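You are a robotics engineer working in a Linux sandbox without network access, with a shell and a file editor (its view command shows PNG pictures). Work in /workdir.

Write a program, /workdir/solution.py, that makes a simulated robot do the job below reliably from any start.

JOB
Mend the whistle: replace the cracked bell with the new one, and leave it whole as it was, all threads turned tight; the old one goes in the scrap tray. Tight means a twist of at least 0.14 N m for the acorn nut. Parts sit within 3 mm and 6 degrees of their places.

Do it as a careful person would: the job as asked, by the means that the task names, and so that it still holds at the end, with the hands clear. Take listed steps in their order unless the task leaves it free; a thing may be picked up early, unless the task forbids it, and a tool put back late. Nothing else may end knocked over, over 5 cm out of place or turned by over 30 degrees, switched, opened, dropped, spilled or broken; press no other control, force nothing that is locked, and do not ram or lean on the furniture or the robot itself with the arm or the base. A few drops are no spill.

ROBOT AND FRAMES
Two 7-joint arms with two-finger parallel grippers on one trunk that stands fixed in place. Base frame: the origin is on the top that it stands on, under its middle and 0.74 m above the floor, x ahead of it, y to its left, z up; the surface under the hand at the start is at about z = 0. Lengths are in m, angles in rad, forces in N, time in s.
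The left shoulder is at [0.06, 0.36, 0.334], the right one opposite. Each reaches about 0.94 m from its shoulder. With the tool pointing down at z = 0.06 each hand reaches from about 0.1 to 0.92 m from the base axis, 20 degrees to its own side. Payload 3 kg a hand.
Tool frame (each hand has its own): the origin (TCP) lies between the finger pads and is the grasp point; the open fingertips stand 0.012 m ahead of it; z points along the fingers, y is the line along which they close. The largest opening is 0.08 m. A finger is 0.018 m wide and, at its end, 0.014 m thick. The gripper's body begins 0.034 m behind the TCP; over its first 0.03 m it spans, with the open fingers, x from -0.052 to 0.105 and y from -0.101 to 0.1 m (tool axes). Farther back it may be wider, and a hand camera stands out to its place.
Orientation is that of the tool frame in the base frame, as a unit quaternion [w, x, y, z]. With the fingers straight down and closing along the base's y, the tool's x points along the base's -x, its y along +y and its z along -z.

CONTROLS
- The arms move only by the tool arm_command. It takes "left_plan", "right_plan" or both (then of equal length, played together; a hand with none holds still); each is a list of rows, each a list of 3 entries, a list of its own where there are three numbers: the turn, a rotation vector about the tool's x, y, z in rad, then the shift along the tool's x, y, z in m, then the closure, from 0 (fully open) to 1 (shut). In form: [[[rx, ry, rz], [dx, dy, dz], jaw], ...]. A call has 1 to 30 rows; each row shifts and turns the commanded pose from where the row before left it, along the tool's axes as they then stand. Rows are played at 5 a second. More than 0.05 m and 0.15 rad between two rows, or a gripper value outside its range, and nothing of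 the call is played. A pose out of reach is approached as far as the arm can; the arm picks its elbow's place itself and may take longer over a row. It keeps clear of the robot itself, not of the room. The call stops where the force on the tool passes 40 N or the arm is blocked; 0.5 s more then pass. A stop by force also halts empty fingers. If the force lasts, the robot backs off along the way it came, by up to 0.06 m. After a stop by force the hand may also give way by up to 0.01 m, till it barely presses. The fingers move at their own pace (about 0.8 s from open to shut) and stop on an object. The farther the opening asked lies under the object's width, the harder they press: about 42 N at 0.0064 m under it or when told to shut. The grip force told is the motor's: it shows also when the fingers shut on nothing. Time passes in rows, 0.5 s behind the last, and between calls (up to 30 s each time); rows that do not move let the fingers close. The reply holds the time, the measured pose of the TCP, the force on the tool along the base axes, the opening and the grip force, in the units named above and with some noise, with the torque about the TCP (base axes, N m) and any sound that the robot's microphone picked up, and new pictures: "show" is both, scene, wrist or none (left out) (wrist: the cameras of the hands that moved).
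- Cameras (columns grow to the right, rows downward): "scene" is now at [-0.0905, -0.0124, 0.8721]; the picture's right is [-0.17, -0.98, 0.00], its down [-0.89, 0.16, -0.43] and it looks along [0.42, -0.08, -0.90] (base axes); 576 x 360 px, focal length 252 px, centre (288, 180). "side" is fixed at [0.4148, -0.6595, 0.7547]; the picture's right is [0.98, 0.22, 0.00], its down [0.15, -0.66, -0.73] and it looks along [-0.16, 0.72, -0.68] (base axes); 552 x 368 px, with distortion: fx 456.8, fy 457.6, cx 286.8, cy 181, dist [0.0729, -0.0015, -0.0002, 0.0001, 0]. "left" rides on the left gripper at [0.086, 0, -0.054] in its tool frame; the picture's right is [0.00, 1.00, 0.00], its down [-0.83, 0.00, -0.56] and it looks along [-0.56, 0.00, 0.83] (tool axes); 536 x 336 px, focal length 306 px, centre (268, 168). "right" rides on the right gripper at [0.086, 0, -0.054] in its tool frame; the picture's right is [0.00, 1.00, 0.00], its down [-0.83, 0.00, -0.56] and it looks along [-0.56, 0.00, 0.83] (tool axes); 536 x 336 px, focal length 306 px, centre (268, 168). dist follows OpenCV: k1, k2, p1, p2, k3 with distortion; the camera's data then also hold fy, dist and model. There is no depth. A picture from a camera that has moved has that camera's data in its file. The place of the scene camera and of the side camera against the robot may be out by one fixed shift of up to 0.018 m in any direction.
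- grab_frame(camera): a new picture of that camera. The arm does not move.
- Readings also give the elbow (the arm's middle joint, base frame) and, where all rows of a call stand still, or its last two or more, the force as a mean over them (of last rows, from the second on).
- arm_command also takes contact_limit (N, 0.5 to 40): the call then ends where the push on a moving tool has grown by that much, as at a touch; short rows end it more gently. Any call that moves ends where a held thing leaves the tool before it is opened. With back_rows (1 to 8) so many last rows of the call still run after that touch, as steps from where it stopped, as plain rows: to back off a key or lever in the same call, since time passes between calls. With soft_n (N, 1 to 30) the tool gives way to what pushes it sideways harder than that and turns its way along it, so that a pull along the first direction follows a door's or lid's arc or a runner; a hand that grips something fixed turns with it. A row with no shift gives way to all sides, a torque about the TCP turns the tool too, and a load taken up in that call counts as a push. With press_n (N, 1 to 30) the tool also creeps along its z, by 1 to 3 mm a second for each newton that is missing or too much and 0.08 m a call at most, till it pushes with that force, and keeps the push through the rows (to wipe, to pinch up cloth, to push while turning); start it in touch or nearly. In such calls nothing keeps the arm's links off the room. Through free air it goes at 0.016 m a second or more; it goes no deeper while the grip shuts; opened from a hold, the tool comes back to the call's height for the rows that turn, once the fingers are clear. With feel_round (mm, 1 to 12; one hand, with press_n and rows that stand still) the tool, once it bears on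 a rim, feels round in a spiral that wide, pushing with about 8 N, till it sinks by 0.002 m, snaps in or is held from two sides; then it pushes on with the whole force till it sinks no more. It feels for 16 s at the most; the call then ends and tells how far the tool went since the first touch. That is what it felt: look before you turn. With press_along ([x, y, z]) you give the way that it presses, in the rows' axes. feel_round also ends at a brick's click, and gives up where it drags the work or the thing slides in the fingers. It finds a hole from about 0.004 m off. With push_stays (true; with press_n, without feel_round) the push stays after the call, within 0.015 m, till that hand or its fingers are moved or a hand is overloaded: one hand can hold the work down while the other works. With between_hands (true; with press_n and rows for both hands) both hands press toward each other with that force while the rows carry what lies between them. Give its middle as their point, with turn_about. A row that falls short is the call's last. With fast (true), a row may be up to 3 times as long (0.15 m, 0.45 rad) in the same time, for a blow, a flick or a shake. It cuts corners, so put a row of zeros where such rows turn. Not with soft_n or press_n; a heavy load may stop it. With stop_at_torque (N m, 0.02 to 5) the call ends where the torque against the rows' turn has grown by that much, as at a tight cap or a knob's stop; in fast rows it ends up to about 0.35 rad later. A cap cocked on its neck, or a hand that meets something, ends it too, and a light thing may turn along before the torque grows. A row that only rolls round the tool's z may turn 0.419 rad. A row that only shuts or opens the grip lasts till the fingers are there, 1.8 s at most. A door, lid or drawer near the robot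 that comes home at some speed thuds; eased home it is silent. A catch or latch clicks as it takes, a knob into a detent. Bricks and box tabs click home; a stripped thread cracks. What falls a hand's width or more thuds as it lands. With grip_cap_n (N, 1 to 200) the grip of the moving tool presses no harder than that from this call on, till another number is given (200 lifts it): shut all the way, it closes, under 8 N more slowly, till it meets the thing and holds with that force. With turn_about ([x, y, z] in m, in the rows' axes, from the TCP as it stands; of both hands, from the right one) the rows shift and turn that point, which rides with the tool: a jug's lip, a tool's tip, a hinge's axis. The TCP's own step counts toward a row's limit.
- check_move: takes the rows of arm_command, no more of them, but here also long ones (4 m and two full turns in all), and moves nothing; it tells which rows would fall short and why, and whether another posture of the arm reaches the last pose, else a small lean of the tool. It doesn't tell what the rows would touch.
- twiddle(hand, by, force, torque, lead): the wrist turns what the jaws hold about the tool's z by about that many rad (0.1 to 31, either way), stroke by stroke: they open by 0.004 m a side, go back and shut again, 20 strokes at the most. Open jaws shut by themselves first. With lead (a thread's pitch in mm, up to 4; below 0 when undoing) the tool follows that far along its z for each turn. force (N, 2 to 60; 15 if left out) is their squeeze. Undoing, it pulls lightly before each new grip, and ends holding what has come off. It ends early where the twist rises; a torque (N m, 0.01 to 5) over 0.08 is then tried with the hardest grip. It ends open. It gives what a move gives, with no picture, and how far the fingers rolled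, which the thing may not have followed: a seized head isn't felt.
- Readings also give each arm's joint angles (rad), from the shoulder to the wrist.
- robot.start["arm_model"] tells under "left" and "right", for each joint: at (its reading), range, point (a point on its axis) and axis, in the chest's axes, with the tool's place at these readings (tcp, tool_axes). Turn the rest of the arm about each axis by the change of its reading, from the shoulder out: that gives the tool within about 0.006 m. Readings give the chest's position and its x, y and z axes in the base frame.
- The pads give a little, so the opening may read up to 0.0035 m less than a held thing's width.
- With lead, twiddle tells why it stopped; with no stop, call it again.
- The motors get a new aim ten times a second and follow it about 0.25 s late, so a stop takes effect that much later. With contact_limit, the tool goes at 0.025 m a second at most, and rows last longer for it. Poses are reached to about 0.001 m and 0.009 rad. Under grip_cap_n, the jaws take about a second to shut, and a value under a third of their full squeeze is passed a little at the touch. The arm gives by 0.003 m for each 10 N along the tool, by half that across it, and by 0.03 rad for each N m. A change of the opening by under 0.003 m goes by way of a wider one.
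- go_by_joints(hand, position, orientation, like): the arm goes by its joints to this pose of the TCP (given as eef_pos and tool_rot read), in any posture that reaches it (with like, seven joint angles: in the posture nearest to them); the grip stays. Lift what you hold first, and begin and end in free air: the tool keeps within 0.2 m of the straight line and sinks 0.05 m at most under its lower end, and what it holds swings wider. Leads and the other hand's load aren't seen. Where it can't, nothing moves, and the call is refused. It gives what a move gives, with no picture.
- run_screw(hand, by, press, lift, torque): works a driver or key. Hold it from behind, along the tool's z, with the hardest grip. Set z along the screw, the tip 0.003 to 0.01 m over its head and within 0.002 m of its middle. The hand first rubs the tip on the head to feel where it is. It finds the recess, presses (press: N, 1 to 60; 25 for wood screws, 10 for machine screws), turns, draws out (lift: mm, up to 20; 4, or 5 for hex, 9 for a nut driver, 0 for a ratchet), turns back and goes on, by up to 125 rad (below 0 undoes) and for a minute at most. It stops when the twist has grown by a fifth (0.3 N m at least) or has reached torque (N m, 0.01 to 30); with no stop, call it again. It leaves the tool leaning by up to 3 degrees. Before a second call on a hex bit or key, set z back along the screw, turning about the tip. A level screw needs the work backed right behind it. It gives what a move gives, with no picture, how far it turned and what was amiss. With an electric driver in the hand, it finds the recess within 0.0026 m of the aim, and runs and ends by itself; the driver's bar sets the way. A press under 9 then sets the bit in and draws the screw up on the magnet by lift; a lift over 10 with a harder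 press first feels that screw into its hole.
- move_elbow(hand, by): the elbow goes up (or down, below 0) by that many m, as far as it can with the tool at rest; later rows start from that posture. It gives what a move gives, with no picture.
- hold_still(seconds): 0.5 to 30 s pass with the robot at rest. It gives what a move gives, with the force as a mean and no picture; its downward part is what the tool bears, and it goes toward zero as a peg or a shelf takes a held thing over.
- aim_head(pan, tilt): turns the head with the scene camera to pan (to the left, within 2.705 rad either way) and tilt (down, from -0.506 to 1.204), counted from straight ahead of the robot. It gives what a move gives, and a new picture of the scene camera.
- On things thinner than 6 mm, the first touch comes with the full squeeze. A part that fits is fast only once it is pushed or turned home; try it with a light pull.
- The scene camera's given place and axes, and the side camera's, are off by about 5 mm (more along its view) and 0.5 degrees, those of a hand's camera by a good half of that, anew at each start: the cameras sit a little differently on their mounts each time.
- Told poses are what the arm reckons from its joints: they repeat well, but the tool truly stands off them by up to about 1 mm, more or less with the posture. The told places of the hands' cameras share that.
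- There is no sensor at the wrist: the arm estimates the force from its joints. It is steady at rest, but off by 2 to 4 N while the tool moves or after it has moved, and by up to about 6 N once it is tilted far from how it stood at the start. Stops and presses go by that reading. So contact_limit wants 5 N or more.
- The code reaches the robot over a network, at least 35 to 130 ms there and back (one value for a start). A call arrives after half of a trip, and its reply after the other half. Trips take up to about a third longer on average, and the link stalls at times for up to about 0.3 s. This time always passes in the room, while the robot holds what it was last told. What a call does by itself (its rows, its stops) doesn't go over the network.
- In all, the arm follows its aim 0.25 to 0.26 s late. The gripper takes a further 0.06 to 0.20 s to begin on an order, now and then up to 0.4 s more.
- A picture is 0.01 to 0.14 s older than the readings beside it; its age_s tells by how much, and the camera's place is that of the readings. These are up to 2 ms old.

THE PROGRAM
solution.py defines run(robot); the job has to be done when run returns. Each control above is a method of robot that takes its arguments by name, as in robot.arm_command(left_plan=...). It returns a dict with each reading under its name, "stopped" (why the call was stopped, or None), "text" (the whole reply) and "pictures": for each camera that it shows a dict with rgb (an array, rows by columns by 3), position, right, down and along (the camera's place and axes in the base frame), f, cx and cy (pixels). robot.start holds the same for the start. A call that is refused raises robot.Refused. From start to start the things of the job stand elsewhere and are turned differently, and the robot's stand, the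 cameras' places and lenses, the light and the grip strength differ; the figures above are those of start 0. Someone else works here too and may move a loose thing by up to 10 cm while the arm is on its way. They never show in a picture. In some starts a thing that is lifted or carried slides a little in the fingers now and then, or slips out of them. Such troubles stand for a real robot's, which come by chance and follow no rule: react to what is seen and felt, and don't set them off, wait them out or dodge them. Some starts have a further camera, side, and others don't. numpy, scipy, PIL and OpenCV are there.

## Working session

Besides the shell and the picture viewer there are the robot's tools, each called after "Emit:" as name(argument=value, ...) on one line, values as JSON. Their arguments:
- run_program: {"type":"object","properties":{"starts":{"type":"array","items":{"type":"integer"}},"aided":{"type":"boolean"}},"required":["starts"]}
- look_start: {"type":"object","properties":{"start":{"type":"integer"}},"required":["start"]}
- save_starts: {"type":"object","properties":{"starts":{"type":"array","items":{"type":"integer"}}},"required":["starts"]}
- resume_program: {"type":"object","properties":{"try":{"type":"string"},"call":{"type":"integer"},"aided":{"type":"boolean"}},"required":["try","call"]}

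Start 0 reads:
t: 0.0
left_eef_pos: [0.5012, 0.2548, 0.3282]
left_tool_rot: [0.0, -0.001, 1.0, -0.001]
left_force: [0.0, 0.0, 0.0]
left_moment: [0.0, 0.0, 0.0]
left_grip_width: 0.0801
left_finger_force: 0.1
left_joint angles: [0.113, -0.278, 0.113, 2.382, 0.038, 1.035, 0.206]
left_elbow: [0.0509, 0.3522, 0.6598]
right_eef_pos: [0.5873, -0.2762, 0.407]
right_tool_rot: [0.0, 0.0, 1.0, 0.0]
right_force: [0.0, 0.0, 0.0]
right_moment: [0.0, 0.0, 0.0]
right_grip_width: 0.0801
right_finger_force: 0.1
right_joint angles: [0.077, -0.086, 0.079, 1.976, 0.007, 1.251, 0.152]
right_elbow: [0.114, -0.349, 0.6558]
chest position: [-0.0, -0.0, 0.3338]
chest axes: [[1.0, 0.0, 0.0], [0.0, 1.0, 0.0], [0.0, 0.0, 1.0]]
head pan, tilt: [-0.176, 1.126]
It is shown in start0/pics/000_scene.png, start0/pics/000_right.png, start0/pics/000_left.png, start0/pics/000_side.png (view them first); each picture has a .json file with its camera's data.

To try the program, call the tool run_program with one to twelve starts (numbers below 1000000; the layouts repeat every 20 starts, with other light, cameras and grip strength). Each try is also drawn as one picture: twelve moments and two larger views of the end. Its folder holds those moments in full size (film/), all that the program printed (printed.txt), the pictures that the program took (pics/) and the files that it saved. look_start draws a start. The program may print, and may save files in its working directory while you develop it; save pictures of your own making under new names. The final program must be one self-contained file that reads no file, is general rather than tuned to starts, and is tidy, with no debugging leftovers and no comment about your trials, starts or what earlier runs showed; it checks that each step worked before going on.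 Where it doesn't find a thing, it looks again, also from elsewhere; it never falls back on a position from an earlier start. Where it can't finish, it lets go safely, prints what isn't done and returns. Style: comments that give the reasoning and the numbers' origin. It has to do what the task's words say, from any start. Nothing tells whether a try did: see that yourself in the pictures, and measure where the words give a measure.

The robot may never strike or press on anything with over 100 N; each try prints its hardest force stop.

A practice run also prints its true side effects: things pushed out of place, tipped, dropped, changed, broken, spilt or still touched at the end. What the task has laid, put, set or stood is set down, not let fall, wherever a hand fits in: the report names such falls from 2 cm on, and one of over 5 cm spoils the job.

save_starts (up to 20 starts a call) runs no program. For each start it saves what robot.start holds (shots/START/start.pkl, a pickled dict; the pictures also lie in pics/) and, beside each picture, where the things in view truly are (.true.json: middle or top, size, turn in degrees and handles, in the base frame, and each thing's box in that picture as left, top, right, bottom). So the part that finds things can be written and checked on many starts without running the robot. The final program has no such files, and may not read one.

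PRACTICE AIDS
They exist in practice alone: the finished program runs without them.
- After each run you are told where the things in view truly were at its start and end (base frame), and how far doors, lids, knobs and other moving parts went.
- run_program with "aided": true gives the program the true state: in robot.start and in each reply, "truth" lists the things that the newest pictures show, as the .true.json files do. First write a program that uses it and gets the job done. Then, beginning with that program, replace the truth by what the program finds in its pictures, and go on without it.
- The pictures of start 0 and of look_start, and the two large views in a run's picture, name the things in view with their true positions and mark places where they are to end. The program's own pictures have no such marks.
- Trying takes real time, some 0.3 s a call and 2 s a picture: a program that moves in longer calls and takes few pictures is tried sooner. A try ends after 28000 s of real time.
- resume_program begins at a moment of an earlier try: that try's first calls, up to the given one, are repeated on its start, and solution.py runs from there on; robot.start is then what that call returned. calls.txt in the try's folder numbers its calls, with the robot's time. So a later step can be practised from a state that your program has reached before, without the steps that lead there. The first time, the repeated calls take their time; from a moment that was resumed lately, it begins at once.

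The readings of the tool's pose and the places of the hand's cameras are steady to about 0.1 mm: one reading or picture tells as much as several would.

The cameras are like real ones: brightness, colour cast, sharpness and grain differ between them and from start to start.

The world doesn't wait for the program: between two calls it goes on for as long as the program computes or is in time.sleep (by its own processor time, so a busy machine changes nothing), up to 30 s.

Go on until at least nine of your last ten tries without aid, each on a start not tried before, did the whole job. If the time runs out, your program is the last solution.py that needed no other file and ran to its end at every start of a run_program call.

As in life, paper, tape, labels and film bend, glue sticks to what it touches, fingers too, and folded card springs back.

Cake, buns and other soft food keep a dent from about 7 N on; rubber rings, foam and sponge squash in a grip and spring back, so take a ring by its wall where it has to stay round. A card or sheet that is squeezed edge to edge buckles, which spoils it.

```bash
cd /workdir; ls -laR . | head -60; cat start0/pics/*.json; nproc; free -g; python3 -c "import cv2, scipy, numpy; print(cv2.__version__, scipy.__version__, numpy.__version__)"
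```

```text
.:
total 16
drwxr-xr-x  4 agent agent 4096 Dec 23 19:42 .
drwxr-xr-x 22 root  root  4096 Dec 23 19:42 ..
drwxr-xr-x  2 agent agent 4096 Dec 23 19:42 pics
drwxr-xr-x  3 agent agent 4096 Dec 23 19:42 start0

./pics:
total 8
drwxr-xr-x 2 agent agent 4096 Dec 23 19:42 .
drwxr-xr-x 4 agent agent 4096 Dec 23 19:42 ..

./start0:
total 12
drwxr-xr-x 3 agent agent 4096 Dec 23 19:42 .
drwxr-xr-x 4 agent agent 4096 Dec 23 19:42 ..
drwxr-xr-x 2 agent agent 4096 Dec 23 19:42 pics

./start0/pics:
total 980
drwxr-xr-x 2 agent agent   4096 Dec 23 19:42 .
drwxr-xr-x 3 agent agent   4096 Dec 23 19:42 ..
-rw-r--r-- 1 agent agent    195 Jan  1  1970 000_left.json
-rw-r--r-- 1 agent agent 214365 Jan  1  1970 000_left.png
-rw-r--r-- 1 agent agent    196 Jan  1  1970 000_right.json
-rw-r--r-- 1 agent agent 197223 Jan  1  1970 000_right.png
-rw-r--r-- 1 agent agent    200 Jan  1  1970 000_scene.json
-rw-r--r-- 1 agent agent 291908 Jan  1  1970 000_scene.png
-rw-r--r-- 1 agent agent    277 Jan  1  1970 000_side.json
-rw-r--r-- 1 agent agent 265262 Jan  1  1970 000_side.png
{"position": [0.4142, 0.2551, 0.3819], "right": [-0.0019, 1.0, -0.0032], "down": [0.827, 0.0034, 0.5621], "along": [0.5621, -0.0016, -0.827], "f": 306.4, "cx": 268.0, "cy": 168.0, "age_s": 0.021}{"position": [0.5008, -0.2766, 0.4604], "right": [0.0004, 1.0, -0.001], "down": [0.8269, 0.0002, 0.5624], "along": [0.5624, -0.0011, -0.8269], "f": 306.4, "cx": 268.0, "cy": 168.0, "age_s": 0.055}{"position": [-0.0905, -0.0124, 0.8721], "right": [-0.1749, -0.9846, 0.0], "down": [-0.8886, 0.1579, -0.4306], "along": [0.424, -0.0753, -0.9025], "f": 251.7, "cx": 288.0, "cy": 180.0, "age_s": 0.047}{"position": [0.4148, -0.6595, 0.7547], "right": [0.9759, 0.2181, 0.0], "down": [0.1481, -0.6625, -0.7343], "along": [-0.1602, 0.7166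, -0.6788], "f": 456.8, "cx": 286.8, "cy": 181.0, "fy": 457.6, "dist": [0.0729, -0.0015, -0.0002, 0.0001, 0], "model": "radial", "age_s": 0.044}2
               total        used        free      shared  buff/cache   available
Mem:               3           0           3           0           0           3
Swap:              0           0           0
4.12.0 1.16.1 2.3.5
```

View /workdir/start0/pics/000_scene.png

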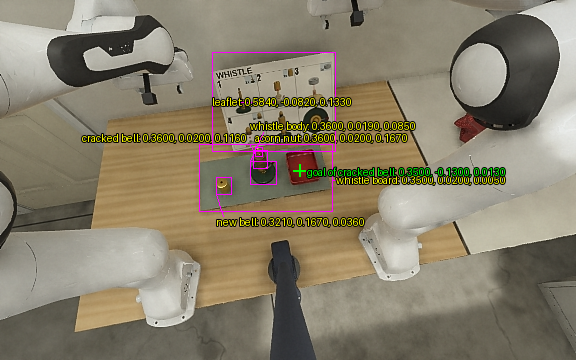

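View /workdir/start0/pics/000_right.png

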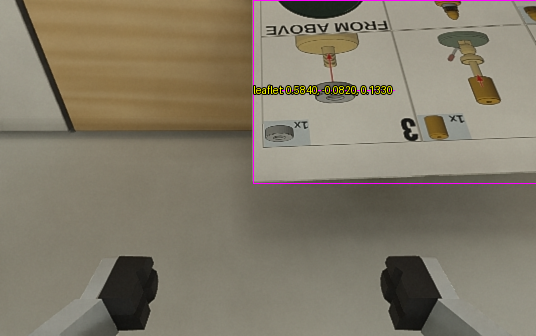

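View /workdir/start0/pics/000_left.png

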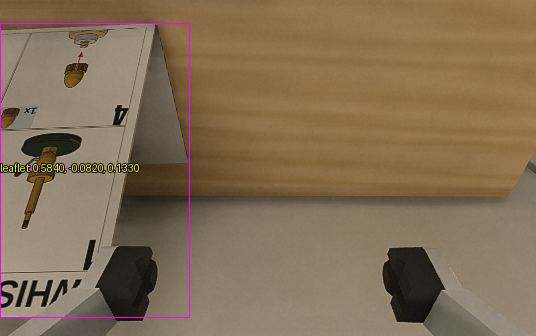

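View /workdir/start0/pics/000_side.png

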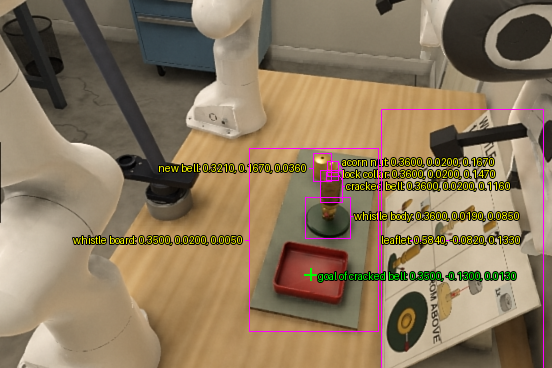

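Emit:
save_starts(starts=[0,1,2,3,4,5,6,7,8,9,10,11,12,13,14,15,16,17,18,19])

```text
shots/0: start.pkl, pics/000_scene.true.json, pics/000_right.true.json, pics/000_left.true.json, pics/000_side.true.json
shots/1: start.pkl, pics/000_scene.true.json, pics/000_right.true.json, pics/000_left.true.json, pics/000_side.true.json
shots/2: start.pkl, pics/000_scene.true.json, pics/000_right.true.json, pics/000_left.true.json, pics/000_side.true.json
shots/3: start.pkl, pics/000_scene.true.json, pics/000_right.true.json, pics/000_left.true.json, pics/000_side.true.json
shots/4: start.pkl, pics/000_scene.true.json, pics/000_right.true.json, pics/000_left.true.json, pics/000_side.true.json
shots/5: start.pkl, pics/000_scene.true.json, pics/000_right.true.json, pics/000_left.true.json, pics/000_side.true.json
shots/6: start.pkl, pics/000_scene.true.json, pics/000_right.true.json, pics/000_left.true.json, pics/000_side.true.json
shots/7: start.pkl, pics/000_scene.true.json, pics/000_right.true.json, pics/000_left.true.json, pics/000_side.true.json
shots/8: start.pkl, pics/000_scene.true.json, pics/000_right.true.json, pics/000_left.true.json, pics/000_side.true.json
shots/9: start.pkl, pics/000_scene.true.json, pics/000_right.true.json, pics/000_left.true.json, pics/000_side.true.json
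shots/10: start.pkl, pics/000_scene.true.json, pics/000_right.true.json, pics/000_left.true.json, pics/000_side.true.json
shots/11: start.pkl, pics/000_scene.true.json, pics/000_right.true.json, pics/000_left.true.json, pics/000_side.true.json
shots/12: start.pkl, pics/000_scene.true.json, pics/000_right.true.json, pics/000_left.true.json, pics/000_side.true.json
shots/13: start.pkl, pics/000_scene.true.json, pics/000_right.true.json, pics/000_left.true.json, pics/000_side.true.json
shots/14: start.pkl, pics/000_scene.true.json, pics/000_right.true.json, pics/000_left.true.json, pics/000_side.true.json
shots/15: start.pkl, pics/000_scene.true.json, pics/000_right.true.json, pics/000_left.true.json, pics/000_side.true.json
shots/16: start.pkl, pics/000_scene.true.json, pics/000_right.true.json, pics/000_left.true.json, pics/000_side.true.json
shots/17: start.pkl, pics/000_scene.true.json, pics/000_right.true.json, pics/000_left.true.json, pics/000_side.true.json
shots/18: start.pkl, pics/000_scene.true.json, pics/000_right.true.json, pics/000_left.true.json, pics/000_side.true.json
shots/19: start.pkl, pics/000_scene.true.json, pics/000_right.true.json, pics/000_left.true.json, pics/000_side.true.json
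```

```bash
cd /workdir; ls shots/0 shots/0/pics; cat shots/0/pics/000_scene.true.json; echo; cat shots/0/pics/000_side.true.json; python3 -c "
import pickle
s=pickle.load(open('shots/0/start.pkl','rb'))
for k,v in s.items():
    if k=='pictures':
        for c,p in v.items(): print(c,{a:(b.shape if a=='rgb' else b) for a,b in p.items()})
    else: print(k,repr(v))
"
```

```text
shots/0:
pics
start.pkl

shots/0/pics:
000_left.json
000_left.png
000_left.true.json
000_right.json
000_right.png
000_right.true.json
000_scene.json
000_scene.png
000_scene.true.json
000_side.json
000_side.png
000_side.true.json
{"time_s": 0.0, "things": [{"name": "new bell", "centre": [0.321, 0.167, 0.036], "size": [0.042, 0.042, 0.054], "yaw": 61.0, "tilt": 0, "foot_top_z": [0.009, 0.063], "box": [216, 177, 231, 194]}, {"name": "lock collar", "centre": [0.36, 0.02, 0.147], "size": [0.024, 0.024, 0.009], "yaw": -90.0, "tilt": 0, "foot_top_z": [0.143, 0.152]}, {"name": "acorn nut", "centre": [0.36, 0.02, 0.167], "size": [0.022, 0.022, 0.03], "yaw": -90.0, "tilt": 0, "foot_top_z": [0.152, 0.182], "box": [255, 147, 262, 156]}, {"name": "cracked bell", "centre": [0.36, 0.02, 0.116], "size": [0.042, 0.042, 0.054], "yaw": -90.0, "tilt": 0, "foot_top_z": [0.089, 0.143], "box": [253, 150, 267, 168]}, {"name": "scrap tray", "top": [0.35, -0.13, 0.013], "size": [0.094, 0.114], "yaw": 90.0}, {"name": "leaflet", "centre": [0.584, -0.082, 0.133], "size": [0.42, 0.193, 0.265], "yaw": -88.0, "tilt": 0, "foot_top_z": [0.0, 0.265], "box": [212, 52, 335, 151]}, {"name": "whistle body", "centre": [0.36, 0.019, 0.085], "size": [0.098, 0.096, 0.151], "yaw": -90.0, "tilt": 0, "foot_top_z": [0.009, 0.16], "box": [250, 161, 276, 184]}, {"name": "whistle board", "centre": [0.35, 0.02, 0.005], "size": [0.48, 0.2, 0.009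], "yaw": -90.0, "tilt": 0, "foot_top_z": [0.0, 0.009], "box": [199, 144, 332, 211]}]}
{"time_s": 0.0, "things": [{"name": "new bell", "centre": [0.321, 0.167, 0.036], "size": [0.042, 0.042, 0.054], "yaw": 61.0, "tilt": 0, "foot_top_z": [0.009, 0.063], "box": [313, 153, 331, 181]}, {"name": "lock collar", "centre": [0.36, 0.02, 0.147], "size": [0.024, 0.024, 0.009], "yaw": -90.0, "tilt": 0, "foot_top_z": [0.143, 0.152], "box": [326, 172, 338, 180]}, {"name": "acorn nut", "centre": [0.36, 0.02, 0.167], "size": [0.022, 0.022, 0.03], "yaw": -90.0, "tilt": 0, "foot_top_z": [0.152, 0.182], "box": [327, 161, 338, 176]}, {"name": "cracked bell", "centre": [0.36, 0.02, 0.116], "size": [0.042, 0.042, 0.054], "yaw": -90.0, "tilt": 0, "foot_top_z": [0.089, 0.143], "box": [320, 170, 342, 202]}, {"name": "scrap tray", "top": [0.35, -0.13, 0.013], "size": [0.094, 0.114], "yaw": 90.0}, {"name": "leaflet", "centre": [0.584, -0.082, 0.133], "size": [0.42, 0.193, 0.265], "yaw": -88.0, "tilt": 0, "foot_top_z": [0.0, 0.265], "box": [381, 109, 543, 376]}, {"name": "whistle body", "centre": [0.36, 0.019, 0.085], "size": [0.098, 0.096, 0.151], "yaw": -90.0, "tilt": 0, "foot_top_z": [0.009, 0.16], "box": [305, 197, 350, 238]}, {"name": "whistle board", "centre": [0.35, 0.02, 0.005], "size": [0.48, 0.2, 0.009], "yaw": -90.0, "tilt": 0, "foot_top_z": [0.0, 0.009], "box": [249, 148, 378, 331]}]}stopped None
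text 't: 0.0\nleft_eef_pos: [0.5012, 0.2548, 0.3282]\nleft_tool_rot: [0.0, -0.001, 1.0, -0.001]\nleft_force: [0.0, 0.0, 0.0]\nleft_moment: [0.0, 0.0, 0.0]\nleft_grip_width: 0.0801\nleft_finger_force: 0.1\nleft_joint angles: [0.113, -0.278, 0.113, 2.382, 0.038, 1.035, 0.206]\nleft_elbow: [0.0509, 0.3522, 0.6598]\nright_eef_pos: [0.5873, -0.2762, 0.407]\nright_tool_rot: [0.0, 0.0, 1.0, 0.0]\nright_force: [0.0, 0.0, 0.0]\nright_moment: [0.0, 0.0, 0.0]\nright_grip_width: 0.0801\nright_finger_force: 0.1\nright_joint angles: [0.077, -0.086, 0.079, 1.976, 0.007, 1.251, 0.152]\nright_elbow: [0.114, -0.349, 0.6558]\nchest position: [-0.0, -0.0, 0.3338]\nchest axes: [[1.0, 0.0, 0.0], [0.0, 1.0, 0.0], [0.0, 0.0, 1.0]]\nhead pan, tilt: [-0.176, 1.126]'
t 0.0
left_eef_pos [0.5012, 0.2548, 0.3282]
left_tool_rot [0.0, -0.001, 1.0, -0.001]
left_force [0.0, 0.0, 0.0]
left_moment [0.0, 0.0, 0.0]
left_grip_width 0.0801
left_finger_force 0.1
left_joint angles [0.113, -0.278, 0.113, 2.382, 0.038, 1.035, 0.206]
left_elbow [0.0509, 0.3522, 0.6598]
right_eef_pos [0.5873, -0.2762, 0.407]
right_tool_rot [0.0, 0.0, 1.0, 0.0]
right_force [0.0, 0.0, 0.0]
right_moment [0.0, 0.0, 0.0]
right_grip_width 0.0801
right_finger_force 0.1
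right_joint angles [0.077, -0.086, 0.079, 1.976, 0.007, 1.251, 0.152]
right_elbow [0.114, -0.349, 0.6558]
chest position [-0.0, -0.0, 0.3338]
chest axes [[1.0, 0.0, 0.0], [0.0, 1.0, 0.0], [0.0, 0.0, 1.0]]
head pan, tilt [-0.176, 1.126]
scene {'position': array([-0.0905, -0.0124,  0.8721]), 'right': array([-0.1749, -0.9846,  0.    ]), 'down': array([-0.8886,  0.1579, -0.4306]), 'along': array([ 0.424 , -0.0753, -0.9025]), 'f': 251.7, 'cx': 288.0, 'cy': 180.0, 'age_s': 0.047, 'rgb': (360, 576, 3)}
right {'position': array([ 0.5008, -0.2766,  0.4604]), 'right': array([ 4.e-04,  1.e+00, -1.e-03]), 'down': array([8.269e-01, 2.000e-04, 5.624e-01]), 'along': array([ 0.5624, -0.0011, -0.8269]), 'f': 306.4, 'cx': 268.0, 'cy': 168.0, 'age_s': 0.055, 'rgb': (336, 536, 3)}
left {'position': array([0.4142, 0.2551, 0.3819]), 'right': array([-0.0019,  1.    , -0.0032]), 'down': array([0.827 , 0.0034, 0.5621]), 'along': array([ 0.5621, -0.0016, -0.827 ]), 'f': 306.4, 'cx': 268.0, 'cy': 168.0, 'age_s': 0.021, 'rgb': (336, 536, 3)}
side {'position': array([ 0.4148, -0.6595,  0.7547]), 'right': array([0.9759, 0.2181, 0.    ]), 'down': array([ 0.1481, -0.6625, -0.7343]), 'along': array([-0.1602,  0.7166, -0.6788]), 'f': 456.8, 'cx': 286.8, 'cy': 181.0, 'fy': 457.6, 'dist': array([ 0.0729, -0.0015, -0.0002,  0.0001,  0.    ]), 'model': 'radial', 'age_s': 0.044, 'rgb': (368, 552, 3)}
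arm_model {'left': {'at': [0.11432, -0.27786, 0.1131, 2.38255, 0.03805, 1.03533, 0.20577], 'range': [[-2.86234, 2.86234], [-1.72788, 1.72788], [-2.86234, 2.86234], [0.10472, 3.03687], [-2.86234, 2.86234], [-0.57596, 3.12414], [-3.64774, 2.07694]], 'point': [[0.06, 0.36, 0.0], [0.06, 0.36, 0.0], [-0.0261, 0.3699, 0.3039], [0.0511, 0.3516, 0.3264], [0.4151, 0.2731, 0.2014], [0.4151, 0.2731, 0.2014], [0.5013, 0.2551, 0.0944]], 'axis': [[0.0, 0.0, -1.0], [0.114, 0.9935, 0.0], [0.2725, -0.0313, -0.9616], [0.2211, 0.9748, 0.0309], [-0.8421, 0.1748, 0.5102], [0.2022, 0.9793, -0.0018], [0.0002, 0.0018, 1.0]], 'slides': [False, False, False, False, False, False, False], 'tcp': [0.5012, 0.2549, -0.0056], 'tool_axes': [[-1.0, -0.0021, 0.0002], [-0.0021, 1.0, -0.0018], [-0.0002, -0.0018, -1.0]]}, 'right': {'at': [0.07627, -0.08517, 0.07802, 1.97501, 0.00733, 1.25123, 0.15167], 'range': [[-2.86234, 2.86234], [-1.72788, 1.72788], [-2.86234, 2.86234], [0.10472, 3.03687], [-2.86234, 2.86234], [-0.57596, 3.12414], [-3.64774, 2.07694]], 'point': [[0.06, -0.36, 0.0], [0.06, -0.36, 0.0], [0.0332, -0.362, 0.3149], [0.1144, -0.3494, 0.3219], [0.5003, -0.2898, 0.2797], [0.5003, -0.2898, 0.2797], [0.5873, -0.2764, 0.1727]], 'axis': [[0.0, 0.0, 1.0], [-0.0763, 0.9971, 0.0], [-0.0848, -0.0065, 0.9964], [-0.1534, 0.9881, -0.0066], [0.9386, 0.1436, -0.3139], [-0.1511, 0.9885, 0.0004], [0.0002, 0.0004, -1.0]], 'slides': [False, False, False, False, False, False, False], 'tcp': [0.5874, -0.2764, 0.0727], 'tool_axes': [[-1.0, 0.0, -0.0002], [0.0, 1.0, 0.0004], [0.0002, 0.0004, -1.0]]}}
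```

```bash
cd /workdir; cat > tab.py <<'E'
import json,glob,pickle
for s in range(20):
    T={}
    for f in glob.glob(f'shots/{s}/pics/*.true.json'):
        for t in json.load(open(f))['things']: T[t['name']]=t
    st=pickle.load(open(f'shots/{s}/start.pkl','rb'))
    print('---',s,list(st['pictures']),st['left_eef_pos'],st['right_eef_pos'],st['head pan, tilt'],st['chest position'],st['pictures']['scene']['position'],st['pictures']['scene']['f'],st['pictures']['left']['f'])
    for n in sorted(T):
        t=T[n]; print('   ',n,t.get('centre',t.get('top')),t['size'],t['yaw'],t.get('foot_top_z'))
E
python3 tab.py
```

```text
--- 0 ['scene', 'right', 'left', 'side'] [0.5012, 0.2548, 0.3282] [0.5873, -0.2762, 0.407] [-0.176, 1.126] [-0.0, -0.0, 0.3338] [-0.0905 -0.0124  0.8721] 251.7 306.4
    acorn nut [0.36, 0.02, 0.167] [0.022, 0.022, 0.03] -90.0 [0.152, 0.182]
    cracked bell [0.36, 0.02, 0.116] [0.042, 0.042, 0.054] -90.0 [0.089, 0.143]
    leaflet [0.584, -0.082, 0.133] [0.42, 0.193, 0.265] -88.0 [0.0, 0.265]
    lock collar [0.36, 0.02, 0.147] [0.024, 0.024, 0.009] -90.0 [0.143, 0.152]
    new bell [0.321, 0.167, 0.036] [0.042, 0.042, 0.054] 61.0 [0.009, 0.063]
    scrap tray [0.35, -0.13, 0.013] [0.094, 0.114] 90.0 None
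    whistle board [0.35, 0.02, 0.005] [0.48, 0.2, 0.009] -90.0 [0.0, 0.009]
    whistle body [0.36, 0.019, 0.085] [0.098, 0.096, 0.151] -90.0 [0.009, 0.16]Traceback (most recent call last):
  File "/workdir/tab.py", line 7, in <module>
    print('---',s,list(st['pictures']),st['left_eef_pos'],st['right_eef_pos'],st['head pan, tilt'],st['chest position'],st['pictures']['scene']['position'],st['pictures']['scene']['f'],st['pictures']['left']['f'])
                                                                              ~~^^^^^^^^^^^^^^^^^^
KeyError: 'head pan, tilt'
```

```bash
cd /workdir; cat > mont.py <<'E'
import sys,cv2,numpy as np
def mont(files,out,cols=3,scale=1):
    ims=[cv2.imread(f) for f in files]
    ims=[cv2.resize(i,None,fx=scale,fy=scale,interpolation=cv2.INTER_CUBIC if scale>1 else cv2.INTER_AREA) for i in ims]
    h=max(i.shape[0] for i in ims);w=max(i.shape[1] for i in ims)
    rows=(len(ims)+cols-1)//cols
    M=np.zeros((rows*h,cols*w,3),np.uint8)
    for k,i in enumerate(ims):
        i=i.copy();cv2.putText(i,files[k][-28:],(3,12),0,0.4,(0,255,255),1)
        M[k//cols*h:k//cols*h+i.shape[0],k%cols*w:k%cols*w+i.shape[1]]=i
    cv2.imwrite(out,M)
if __name__=='__main__':
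    mont(sys.argv[4:],sys.argv[1],int(sys.argv[2]),float(sys.argv[3]))
E
python3 mont.py /tmp/a.png 3 1 shots/{0,1,2,3,4,5,6,7,8}/pics/000_scene.png;python3 mont.py /tmp/b.png 3 1 shots/{9,10,11,12,13,14,15,16,17,18,19}/pics/000_scene.png
```

```text
(no output)
```

View /tmp/a.png

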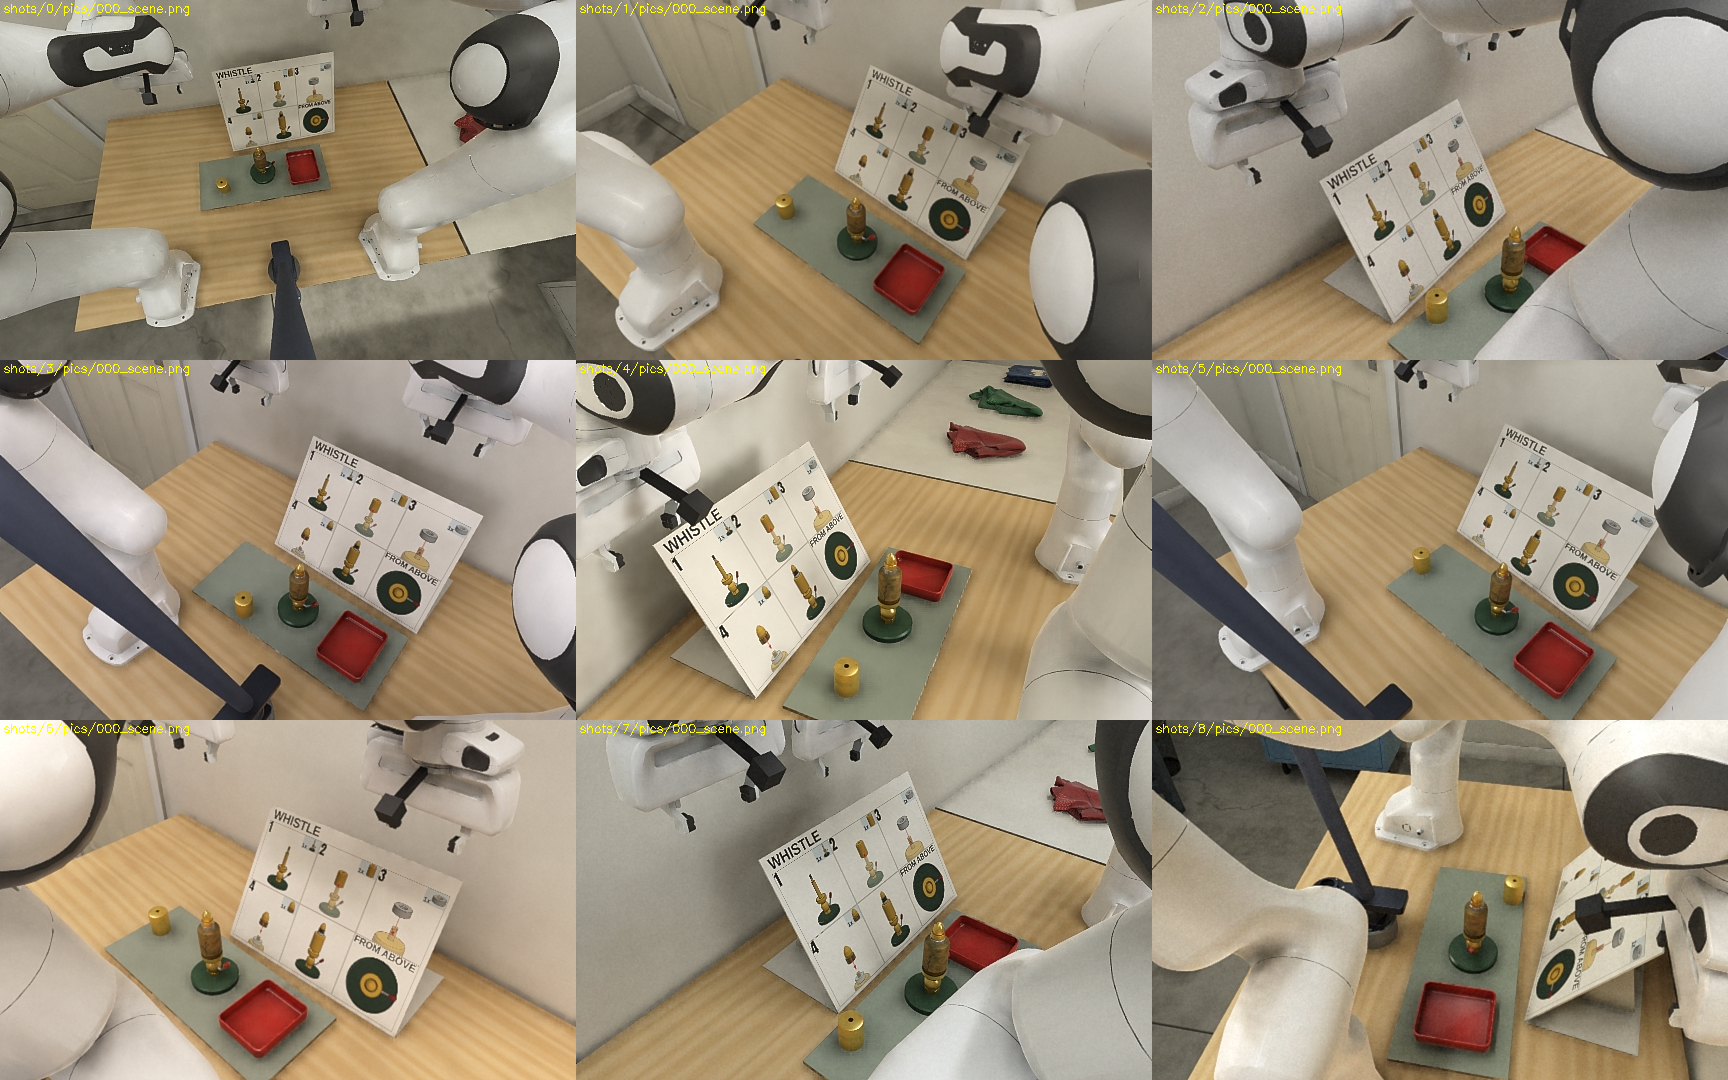

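```bash
cd /workdir; cat > tab.py <<'E'
import json,glob,pickle
for s in range(20):
    T={}
    for f in glob.glob(f'shots/{s}/pics/*.true.json'):
        for t in json.load(open(f))['things']: T[t['name']]=t
    st=pickle.load(open(f'shots/{s}/start.pkl','rb'))
    print('---',s,list(st['pictures']),st['left_eef_pos'],st['right_eef_pos'],st.get('head pan, tilt'),st['pictures']['scene']['position'],st['pictures']['scene']['f'],st['pictures']['left']['f'],st['pictures']['left']['rgb'].shape,'dist' in st['pictures']['left'],'dist' in st['pictures']['scene'], st['arm_model']['left']['point'][0])
    print('    ',' | '.join(f"{n[:9]} {T[n].get('centre',T[n].get('top'))} {T[n]['yaw']}" for n in ['cracked bell','new bell','scrap tray','leaflet','whistle board'] if n in T), set(T)-{'cracked bell','new bell','scrap tray','leaflet','whistle board','acorn nut','lock collar','whistle body'})
    print('    ',[ (T[n]['size'],T[n].get('foot_top_z')) for n in ['acorn nut','lock collar','cracked bell'] if n in T])
E
python3 tab.py
```

```text
--- 0 ['scene', 'right', 'left', 'side'] [0.5012, 0.2548, 0.3282] [0.5873, -0.2762, 0.407] [-0.176, 1.126] [-0.0905 -0.0124  0.8721] 251.7 306.4 (336, 536, 3) False False [0.06, 0.36, 0.0]
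     cracked b [0.36, 0.02, 0.116] -90.0 | new bell [0.321, 0.167, 0.036] 61.0 | scrap tra [0.35, -0.13, 0.013] 90.0 | leaflet [0.584, -0.082, 0.133] -88.0 | whistle b [0.35, 0.02, 0.005] -90.0 set()
     [([0.022, 0.022, 0.03], [0.152, 0.182]), ([0.024, 0.024, 0.009], [0.143, 0.152]), ([0.042, 0.042, 0.054], [0.089, 0.143])]
--- 1 ['scene', 'right', 'left', 'side'] [0.4697, 0.3576, 0.4192] [0.5569, -0.0539, 0.327] None [-0.03   -0.1844  0.8179] 396.5 306.4 (336, 536, 3) False False [0.06, 0.36, 0.0]
     cracked b [0.36, 0.12, 0.116] -90.0 | new bell [0.323, 0.314, 0.036] 28.0 | scrap tra [0.35, -0.03, 0.023] -90.0 | leaflet [0.587, 0.097, 0.133] -94.0 | whistle b [0.35, 0.12, 0.005] -90.0 set()
     [([0.022, 0.022, 0.03], [0.152, 0.182]), ([0.024, 0.024, 0.009], [0.143, 0.152]), ([0.042, 0.042, 0.054], [0.089, 0.143])]
--- 2 ['scene', 'right', 'left', 'side'] [0.4758, 0.3953, 0.3921] [0.5982, -0.1579, 0.3784] None [-0.0634  0.6674  0.7406] 494.5 306.4 (336, 536, 3) False False [0.06, 0.36, 0.0]
     cracked b [0.31, 0.07, 0.116] -90.0 | new bell [0.376, 0.206, 0.036] -106.0 | scrap tra [0.3, -0.08, 0.013] 90.0 | leaflet [0.547, 0.078, 0.133] -82.0 set()
     [([0.022, 0.022, 0.03], [0.152, 0.182]), ([0.024, 0.024, 0.009], [0.143, 0.152]), ([0.042, 0.042, 0.054], [0.089, 0.143])]
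--- 3 ['scene', 'right', 'left', 'side'] [0.4919, 0.3828, 0.3451] [0.477, -0.0906, 0.4302] None [-0.1791 -0.2341  0.8587] 420.6 306.4 (336, 536, 3) False False [0.06, 0.36, 0.0]
     cracked b [0.26, 0.07, 0.116] -90.0 | new bell [0.184, 0.168, 0.036] 73.0 | scrap tra [0.25, -0.08, 0.013] 90.0 | leaflet [0.477, 0.027, 0.133] -93.0 set()
     [([0.022, 0.022, 0.03], [0.152, 0.182]), ([0.024, 0.024, 0.009], [0.143, 0.152]), ([0.042, 0.042, 0.054], [0.089, 0.143])]
--- 4 ['scene', 'right', 'left', 'side'] [0.5702, 0.3266, 0.3496] [0.5204, -0.1263, 0.3703] None [0.1305 0.6793 0.7001] 494.5 306.4 (336, 536, 3) False False [0.06, 0.36, 0.0]
     cracked b [0.36, 0.02, 0.116] -90.0 | new bell [0.369, 0.185, 0.036] -175.0 | scrap tra [0.35, -0.13, 0.023] -90.0 | leaflet [0.58, 0.047, 0.133] -94.0 | whistle b [0.35, 0.02, 0.005] -90.0 set()
     [([0.022, 0.022, 0.03], [0.152, 0.182]), ([0.024, 0.024, 0.009], [0.143, 0.152]), ([0.042, 0.042, 0.054], [0.089, 0.143])]
--- 5 ['scene', 'right', 'left', 'side'] [0.5154, 0.3437, 0.3714] [0.6167, -0.1779, 0.3783] None [-0.1156 -0.2868  0.7937] 434.7 306.4 (336, 536, 3) False False [0.06, 0.36, 0.0]
     cracked b [0.36, 0.02, 0.116] -90.0 | new bell [0.349, 0.24, 0.036] 144.0 | scrap tra [0.35, -0.13, 0.013] 90.0 | leaflet [0.585, 0.053, 0.133] -95.0 set()
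     [([0.022, 0.022, 0.03], [0.152, 0.182]), ([0.024, 0.024, 0.009], [0.143, 0.152]), ([0.042, 0.042, 0.054], [0.089, 0.143])]
--- 6 ['scene', 'right', 'left', 'side'] [0.4804, 0.0658, 0.4073] [0.5086, -0.3932, 0.4083] None [-0.034  -0.6469  0.7487] 491.4 306.4 (336, 536, 3) False False [0.06, 0.36, 0.0]
     cracked b [0.36, -0.08, 0.116] -90.0 | new bell [0.369, 0.118, 0.036] 115.0 | scrap tra [0.35, -0.23, 0.013] 90.0 | leaflet [0.573, -0.206, 0.133] -87.0 | whistle b [0.35, -0.08, 0.005] -90.0 set()
     [([0.022, 0.022, 0.03], [0.152, 0.182]), ([0.024, 0.024, 0.009], [0.143, 0.152]), ([0.042, 0.042, 0.054], [0.089, 0.143])]
--- 7 ['scene', 'right', 'left', 'side'] [0.4391, 0.3063, 0.4287] [0.558, -0.0464, 0.3338] None [-0.01    0.6198  0.696 ] 494.5 306.4 (336, 536, 3) False False [0.06, 0.36, 0.0]
     cracked b [0.26, 0.07, 0.116] -90.0 | new bell [0.312, 0.233, 0.036] -141.0 | scrap tra [0.25, -0.08, 0.023] -90.0 | leaflet [0.465, -0.009, 0.133] -90.0 set()
     [([0.022, 0.022, 0.03], [0.152, 0.182]), ([0.024, 0.024, 0.009], [0.143, 0.152]), ([0.042, 0.042, 0.054], [0.089, 0.143])]
--- 8 ['scene', 'right', 'left', 'side'] [0.4662, 0.137, 0.3687] [0.4293, -0.2984, 0.3732] None [ 0.2622 -0.6236  0.7703] 485.2 306.4 (336, 536, 3) False False [0.06, 0.36, 0.0]
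     cracked b [0.21, -0.03, 0.116] -90.0 | new bell [0.273, 0.135, 0.036] 79.0 | scrap tra [0.2, -0.18, 0.023] -90.0 | leaflet [0.445, 0.035, 0.133] -99.0 set()
     [([0.022, 0.022, 0.03], [0.152, 0.182]), ([0.024, 0.024, 0.009], [0.143, 0.152]), ([0.042, 0.042, 0.054], [0.089, 0.143])]
--- 9 ['scene', 'right', 'left', 'side'] [0.4851, 0.0004, 0.398] [0.3757, -0.3796, 0.4186] None [ 0.2373 -0.8244  0.6296] 478.9 306.4 (336, 536, 3) False False [0.06, 0.36, 0.0]
     cracked b [0.31, -0.08, 0.116] -90.0 | new bell [0.217, -0.017, 0.036] -102.0 | scrap tra [0.3, -0.23, 0.023] -90.0 | leaflet [0.532, -0.015, 0.133] -90.0 | whistle b [0.3, -0.08, 0.005] -90.0 set()
     [([0.022, 0.022, 0.03], [0.152, 0.182]), ([0.024, 0.024, 0.009], [0.143, 0.152]), ([0.042, 0.042, 0.054], [0.089, 0.143])]
--- 10 ['scene', 'right', 'left', 'side'] [0.5367, 0.397, 0.4263] [0.4799, -0.0692, 0.4338] None [ 0.4106 -0.4886  0.8064] 494.5 306.4 (336, 536, 3) False False [0.06, 0.36, 0.0]
     cracked b [0.26, 0.07, 0.116] -90.0 | new bell [0.211, 0.24, 0.036] 125.0 | scrap tra [0.25, -0.08, 0.013] 90.0 | leaflet [0.511, 0.142, 0.133] -91.0 set()
     [([0.022, 0.022, 0.03], [0.152, 0.182]), ([0.024, 0.024, 0.009], [0.143, 0.152]), ([0.042, 0.042, 0.054], [0.089, 0.143])]
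--- 11 ['scene', 'right', 'left', 'side'] [0.5253, 0.4237, 0.366] [0.5528, -0.0634, 0.3789] None [0.1114 0.7539 0.7427] 477.5 306.4 (336, 536, 3) False False [0.06, 0.36, 0.0]
     cracked b [0.36, 0.12, 0.116] -90.0 | new bell [0.281, 0.283, 0.036] -159.0 | scrap tra [0.35, -0.03, 0.023] -90.0 | leaflet [0.593, 0.022, 0.133] -93.0 set()
     [([0.022, 0.022, 0.03], [0.152, 0.182]), ([0.024, 0.024, 0.009], [0.143, 0.152]), ([0.042, 0.042, 0.054], [0.089, 0.143])]
--- 12 ['scene', 'right', 'left', 'side'] [0.5208, 0.2387, 0.3885] [0.4534, -0.1728, 0.3768] [-0.19, 1.169] [-0.0947 -0.0127  0.869 ] 274.4 306.4 (336, 536, 3) False False [0.06, 0.36, 0.0]
     cracked b [0.26, 0.02, 0.116] -90.0 | new bell [0.341, 0.152, 0.036] 153.0 | scrap tra [0.25, -0.13, 0.023] -90.0 | leaflet [0.511, -0.028, 0.133] -89.0 set()
     [([0.022, 0.022, 0.03], [0.152, 0.182]), ([0.024, 0.024, 0.009], [0.143, 0.152]), ([0.042, 0.042, 0.054], [0.089, 0.143])]
--- 13 ['scene', 'right', 'left', 'side'] [0.5055, 0.3884, 0.3396] [0.5362, 0.0053, 0.3337] None [-0.1224 -0.4636  0.6451] 494.5 306.4 (336, 536, 3) False False [0.06, 0.36, 0.0]
     cracked b [0.21, 0.07, 0.116] -90.0 | new bell [0.268, 0.256, 0.036] 159.0 | leaflet [0.43, 0.178, 0.133] -93.0 set()
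     [([0.022, 0.022, 0.03], [0.152, 0.182]), ([0.024, 0.024, 0.009], [0.143, 0.152]), ([0.042, 0.042, 0.054], [0.089, 0.143])]
--- 14 ['scene', 'right', 'left', 'side'] [0.5013, 0.3273, 0.3261] [0.4738, -0.1018, 0.3676] None [-0.0562 -0.2944  0.8467] 423.8 306.4 (336, 536, 3) False False [0.06, 0.36, 0.0]
     cracked b [0.26, 0.07, 0.116] -90.0 | new bell [0.224, 0.23, 0.036] 146.0 | scrap tra [0.25, -0.08, 0.023] -90.0 | leaflet [0.481, 0.079, 0.133] -93.0 set()
     [([0.022, 0.022, 0.03], [0.152, 0.182]), ([0.024, 0.024, 0.009], [0.143, 0.152]), ([0.042, 0.042, 0.054], [0.089, 0.143])]
--- 15 ['scene', 'right', 'left', 'side'] [0.4677, 0.4088, 0.4088] [0.4772, -0.0864, 0.4087] None [-0.164  -0.2862  0.8541] 393.9 306.4 (336, 536, 3) False False [0.06, 0.36, 0.0]
     cracked b [0.26, 0.07, 0.116] -90.0 | new bell [0.303, 0.24, 0.036] 79.0 | scrap tra [0.25, -0.08, 0.013] 90.0 | leaflet [0.517, -0.037, 0.133] -91.0 set()
     [([0.022, 0.022, 0.03], [0.152, 0.182]), ([0.024, 0.024, 0.009], [0.143, 0.152]), ([0.042, 0.042, 0.054], [0.089, 0.143])]
--- 16 ['scene', 'right', 'left', 'side'] [0.5421, 0.3871, 0.4102] [0.4779, -0.0815, 0.3545] None [0.3698 0.7715 0.7787] 494.5 306.4 (336, 536, 3) False False [0.06, 0.36, 0.0]
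     cracked b [0.26, 0.07, 0.116] -90.0 | new bell [0.224, 0.187, 0.036] -13.0 | scrap tra [0.25, -0.08, 0.023] -90.0 | leaflet [0.517, 0.062, 0.133] -88.0 | whistle b [0.25, 0.07, 0.005] -90.0 set()
     [([0.022, 0.022, 0.03], [0.152, 0.182]), ([0.024, 0.024, 0.009], [0.143, 0.152]), ([0.042, 0.042, 0.054], [0.089, 0.143])]
--- 17 ['scene', 'right', 'left', 'side'] [0.5156, 0.3923, 0.4153] [0.4852, -0.0122, 0.3558] [0.185, 1.218] [-0.0991  0.0114  0.8659] 282.4 306.4 (336, 536, 3) False False [0.06, 0.36, 0.0]
     cracked b [0.21, 0.07, 0.116] -90.0 | new bell [0.233, 0.224, 0.036] 81.0 | scrap tra [0.2, -0.08, 0.023] -90.0 | leaflet [0.465, 0.143, 0.133] -92.0 set()
     [([0.022, 0.022, 0.03], [0.152, 0.182]), ([0.024, 0.024, 0.009], [0.143, 0.152]), ([0.042, 0.042, 0.054], [0.089, 0.143])]
--- 18 ['scene', 'right', 'left', 'side'] [0.5823, 0.1317, 0.3647] [0.5234, -0.3679, 0.4141] None [0.3793 0.5457 0.7852] 431.8 306.4 (336, 536, 3) False False [0.06, 0.36, 0.0]
     cracked b [0.31, -0.03, 0.116] -90.0 | new bell [0.316, 0.064, 0.036] -131.0 | scrap tra [0.3, -0.18, 0.013] 90.0 | leaflet [0.544, 0.067, 0.133] -96.0 set()
     [([0.022, 0.022, 0.03], [0.152, 0.182]), ([0.024, 0.024, 0.009], [0.143, 0.152]), ([0.042, 0.042, 0.054], [0.089, 0.143])]
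--- 19 ['scene', 'right', 'left', 'side'] [0.4724, 0.2709, 0.3288] [0.5716, -0.1019, 0.3653] None [0.1293 0.6576 0.6881] 494.5 306.4 (336, 536, 3) False False [0.06, 0.36, 0.0]
     cracked b [0.36, 0.07, 0.116] -90.0 | new bell [0.273, 0.172, 0.036] -57.0 | scrap tra [0.35, -0.08, 0.023] -90.0 | leaflet [0.573, -0.005, 0.133] -88.0 | whistle b [0.35, 0.07, 0.005] -90.0 set()
     [([0.022, 0.022, 0.03], [0.152, 0.182]), ([0.024, 0.024, 0.009], [0.143, 0.152]), ([0.042, 0.042, 0.054], [0.089, 0.143])]
```

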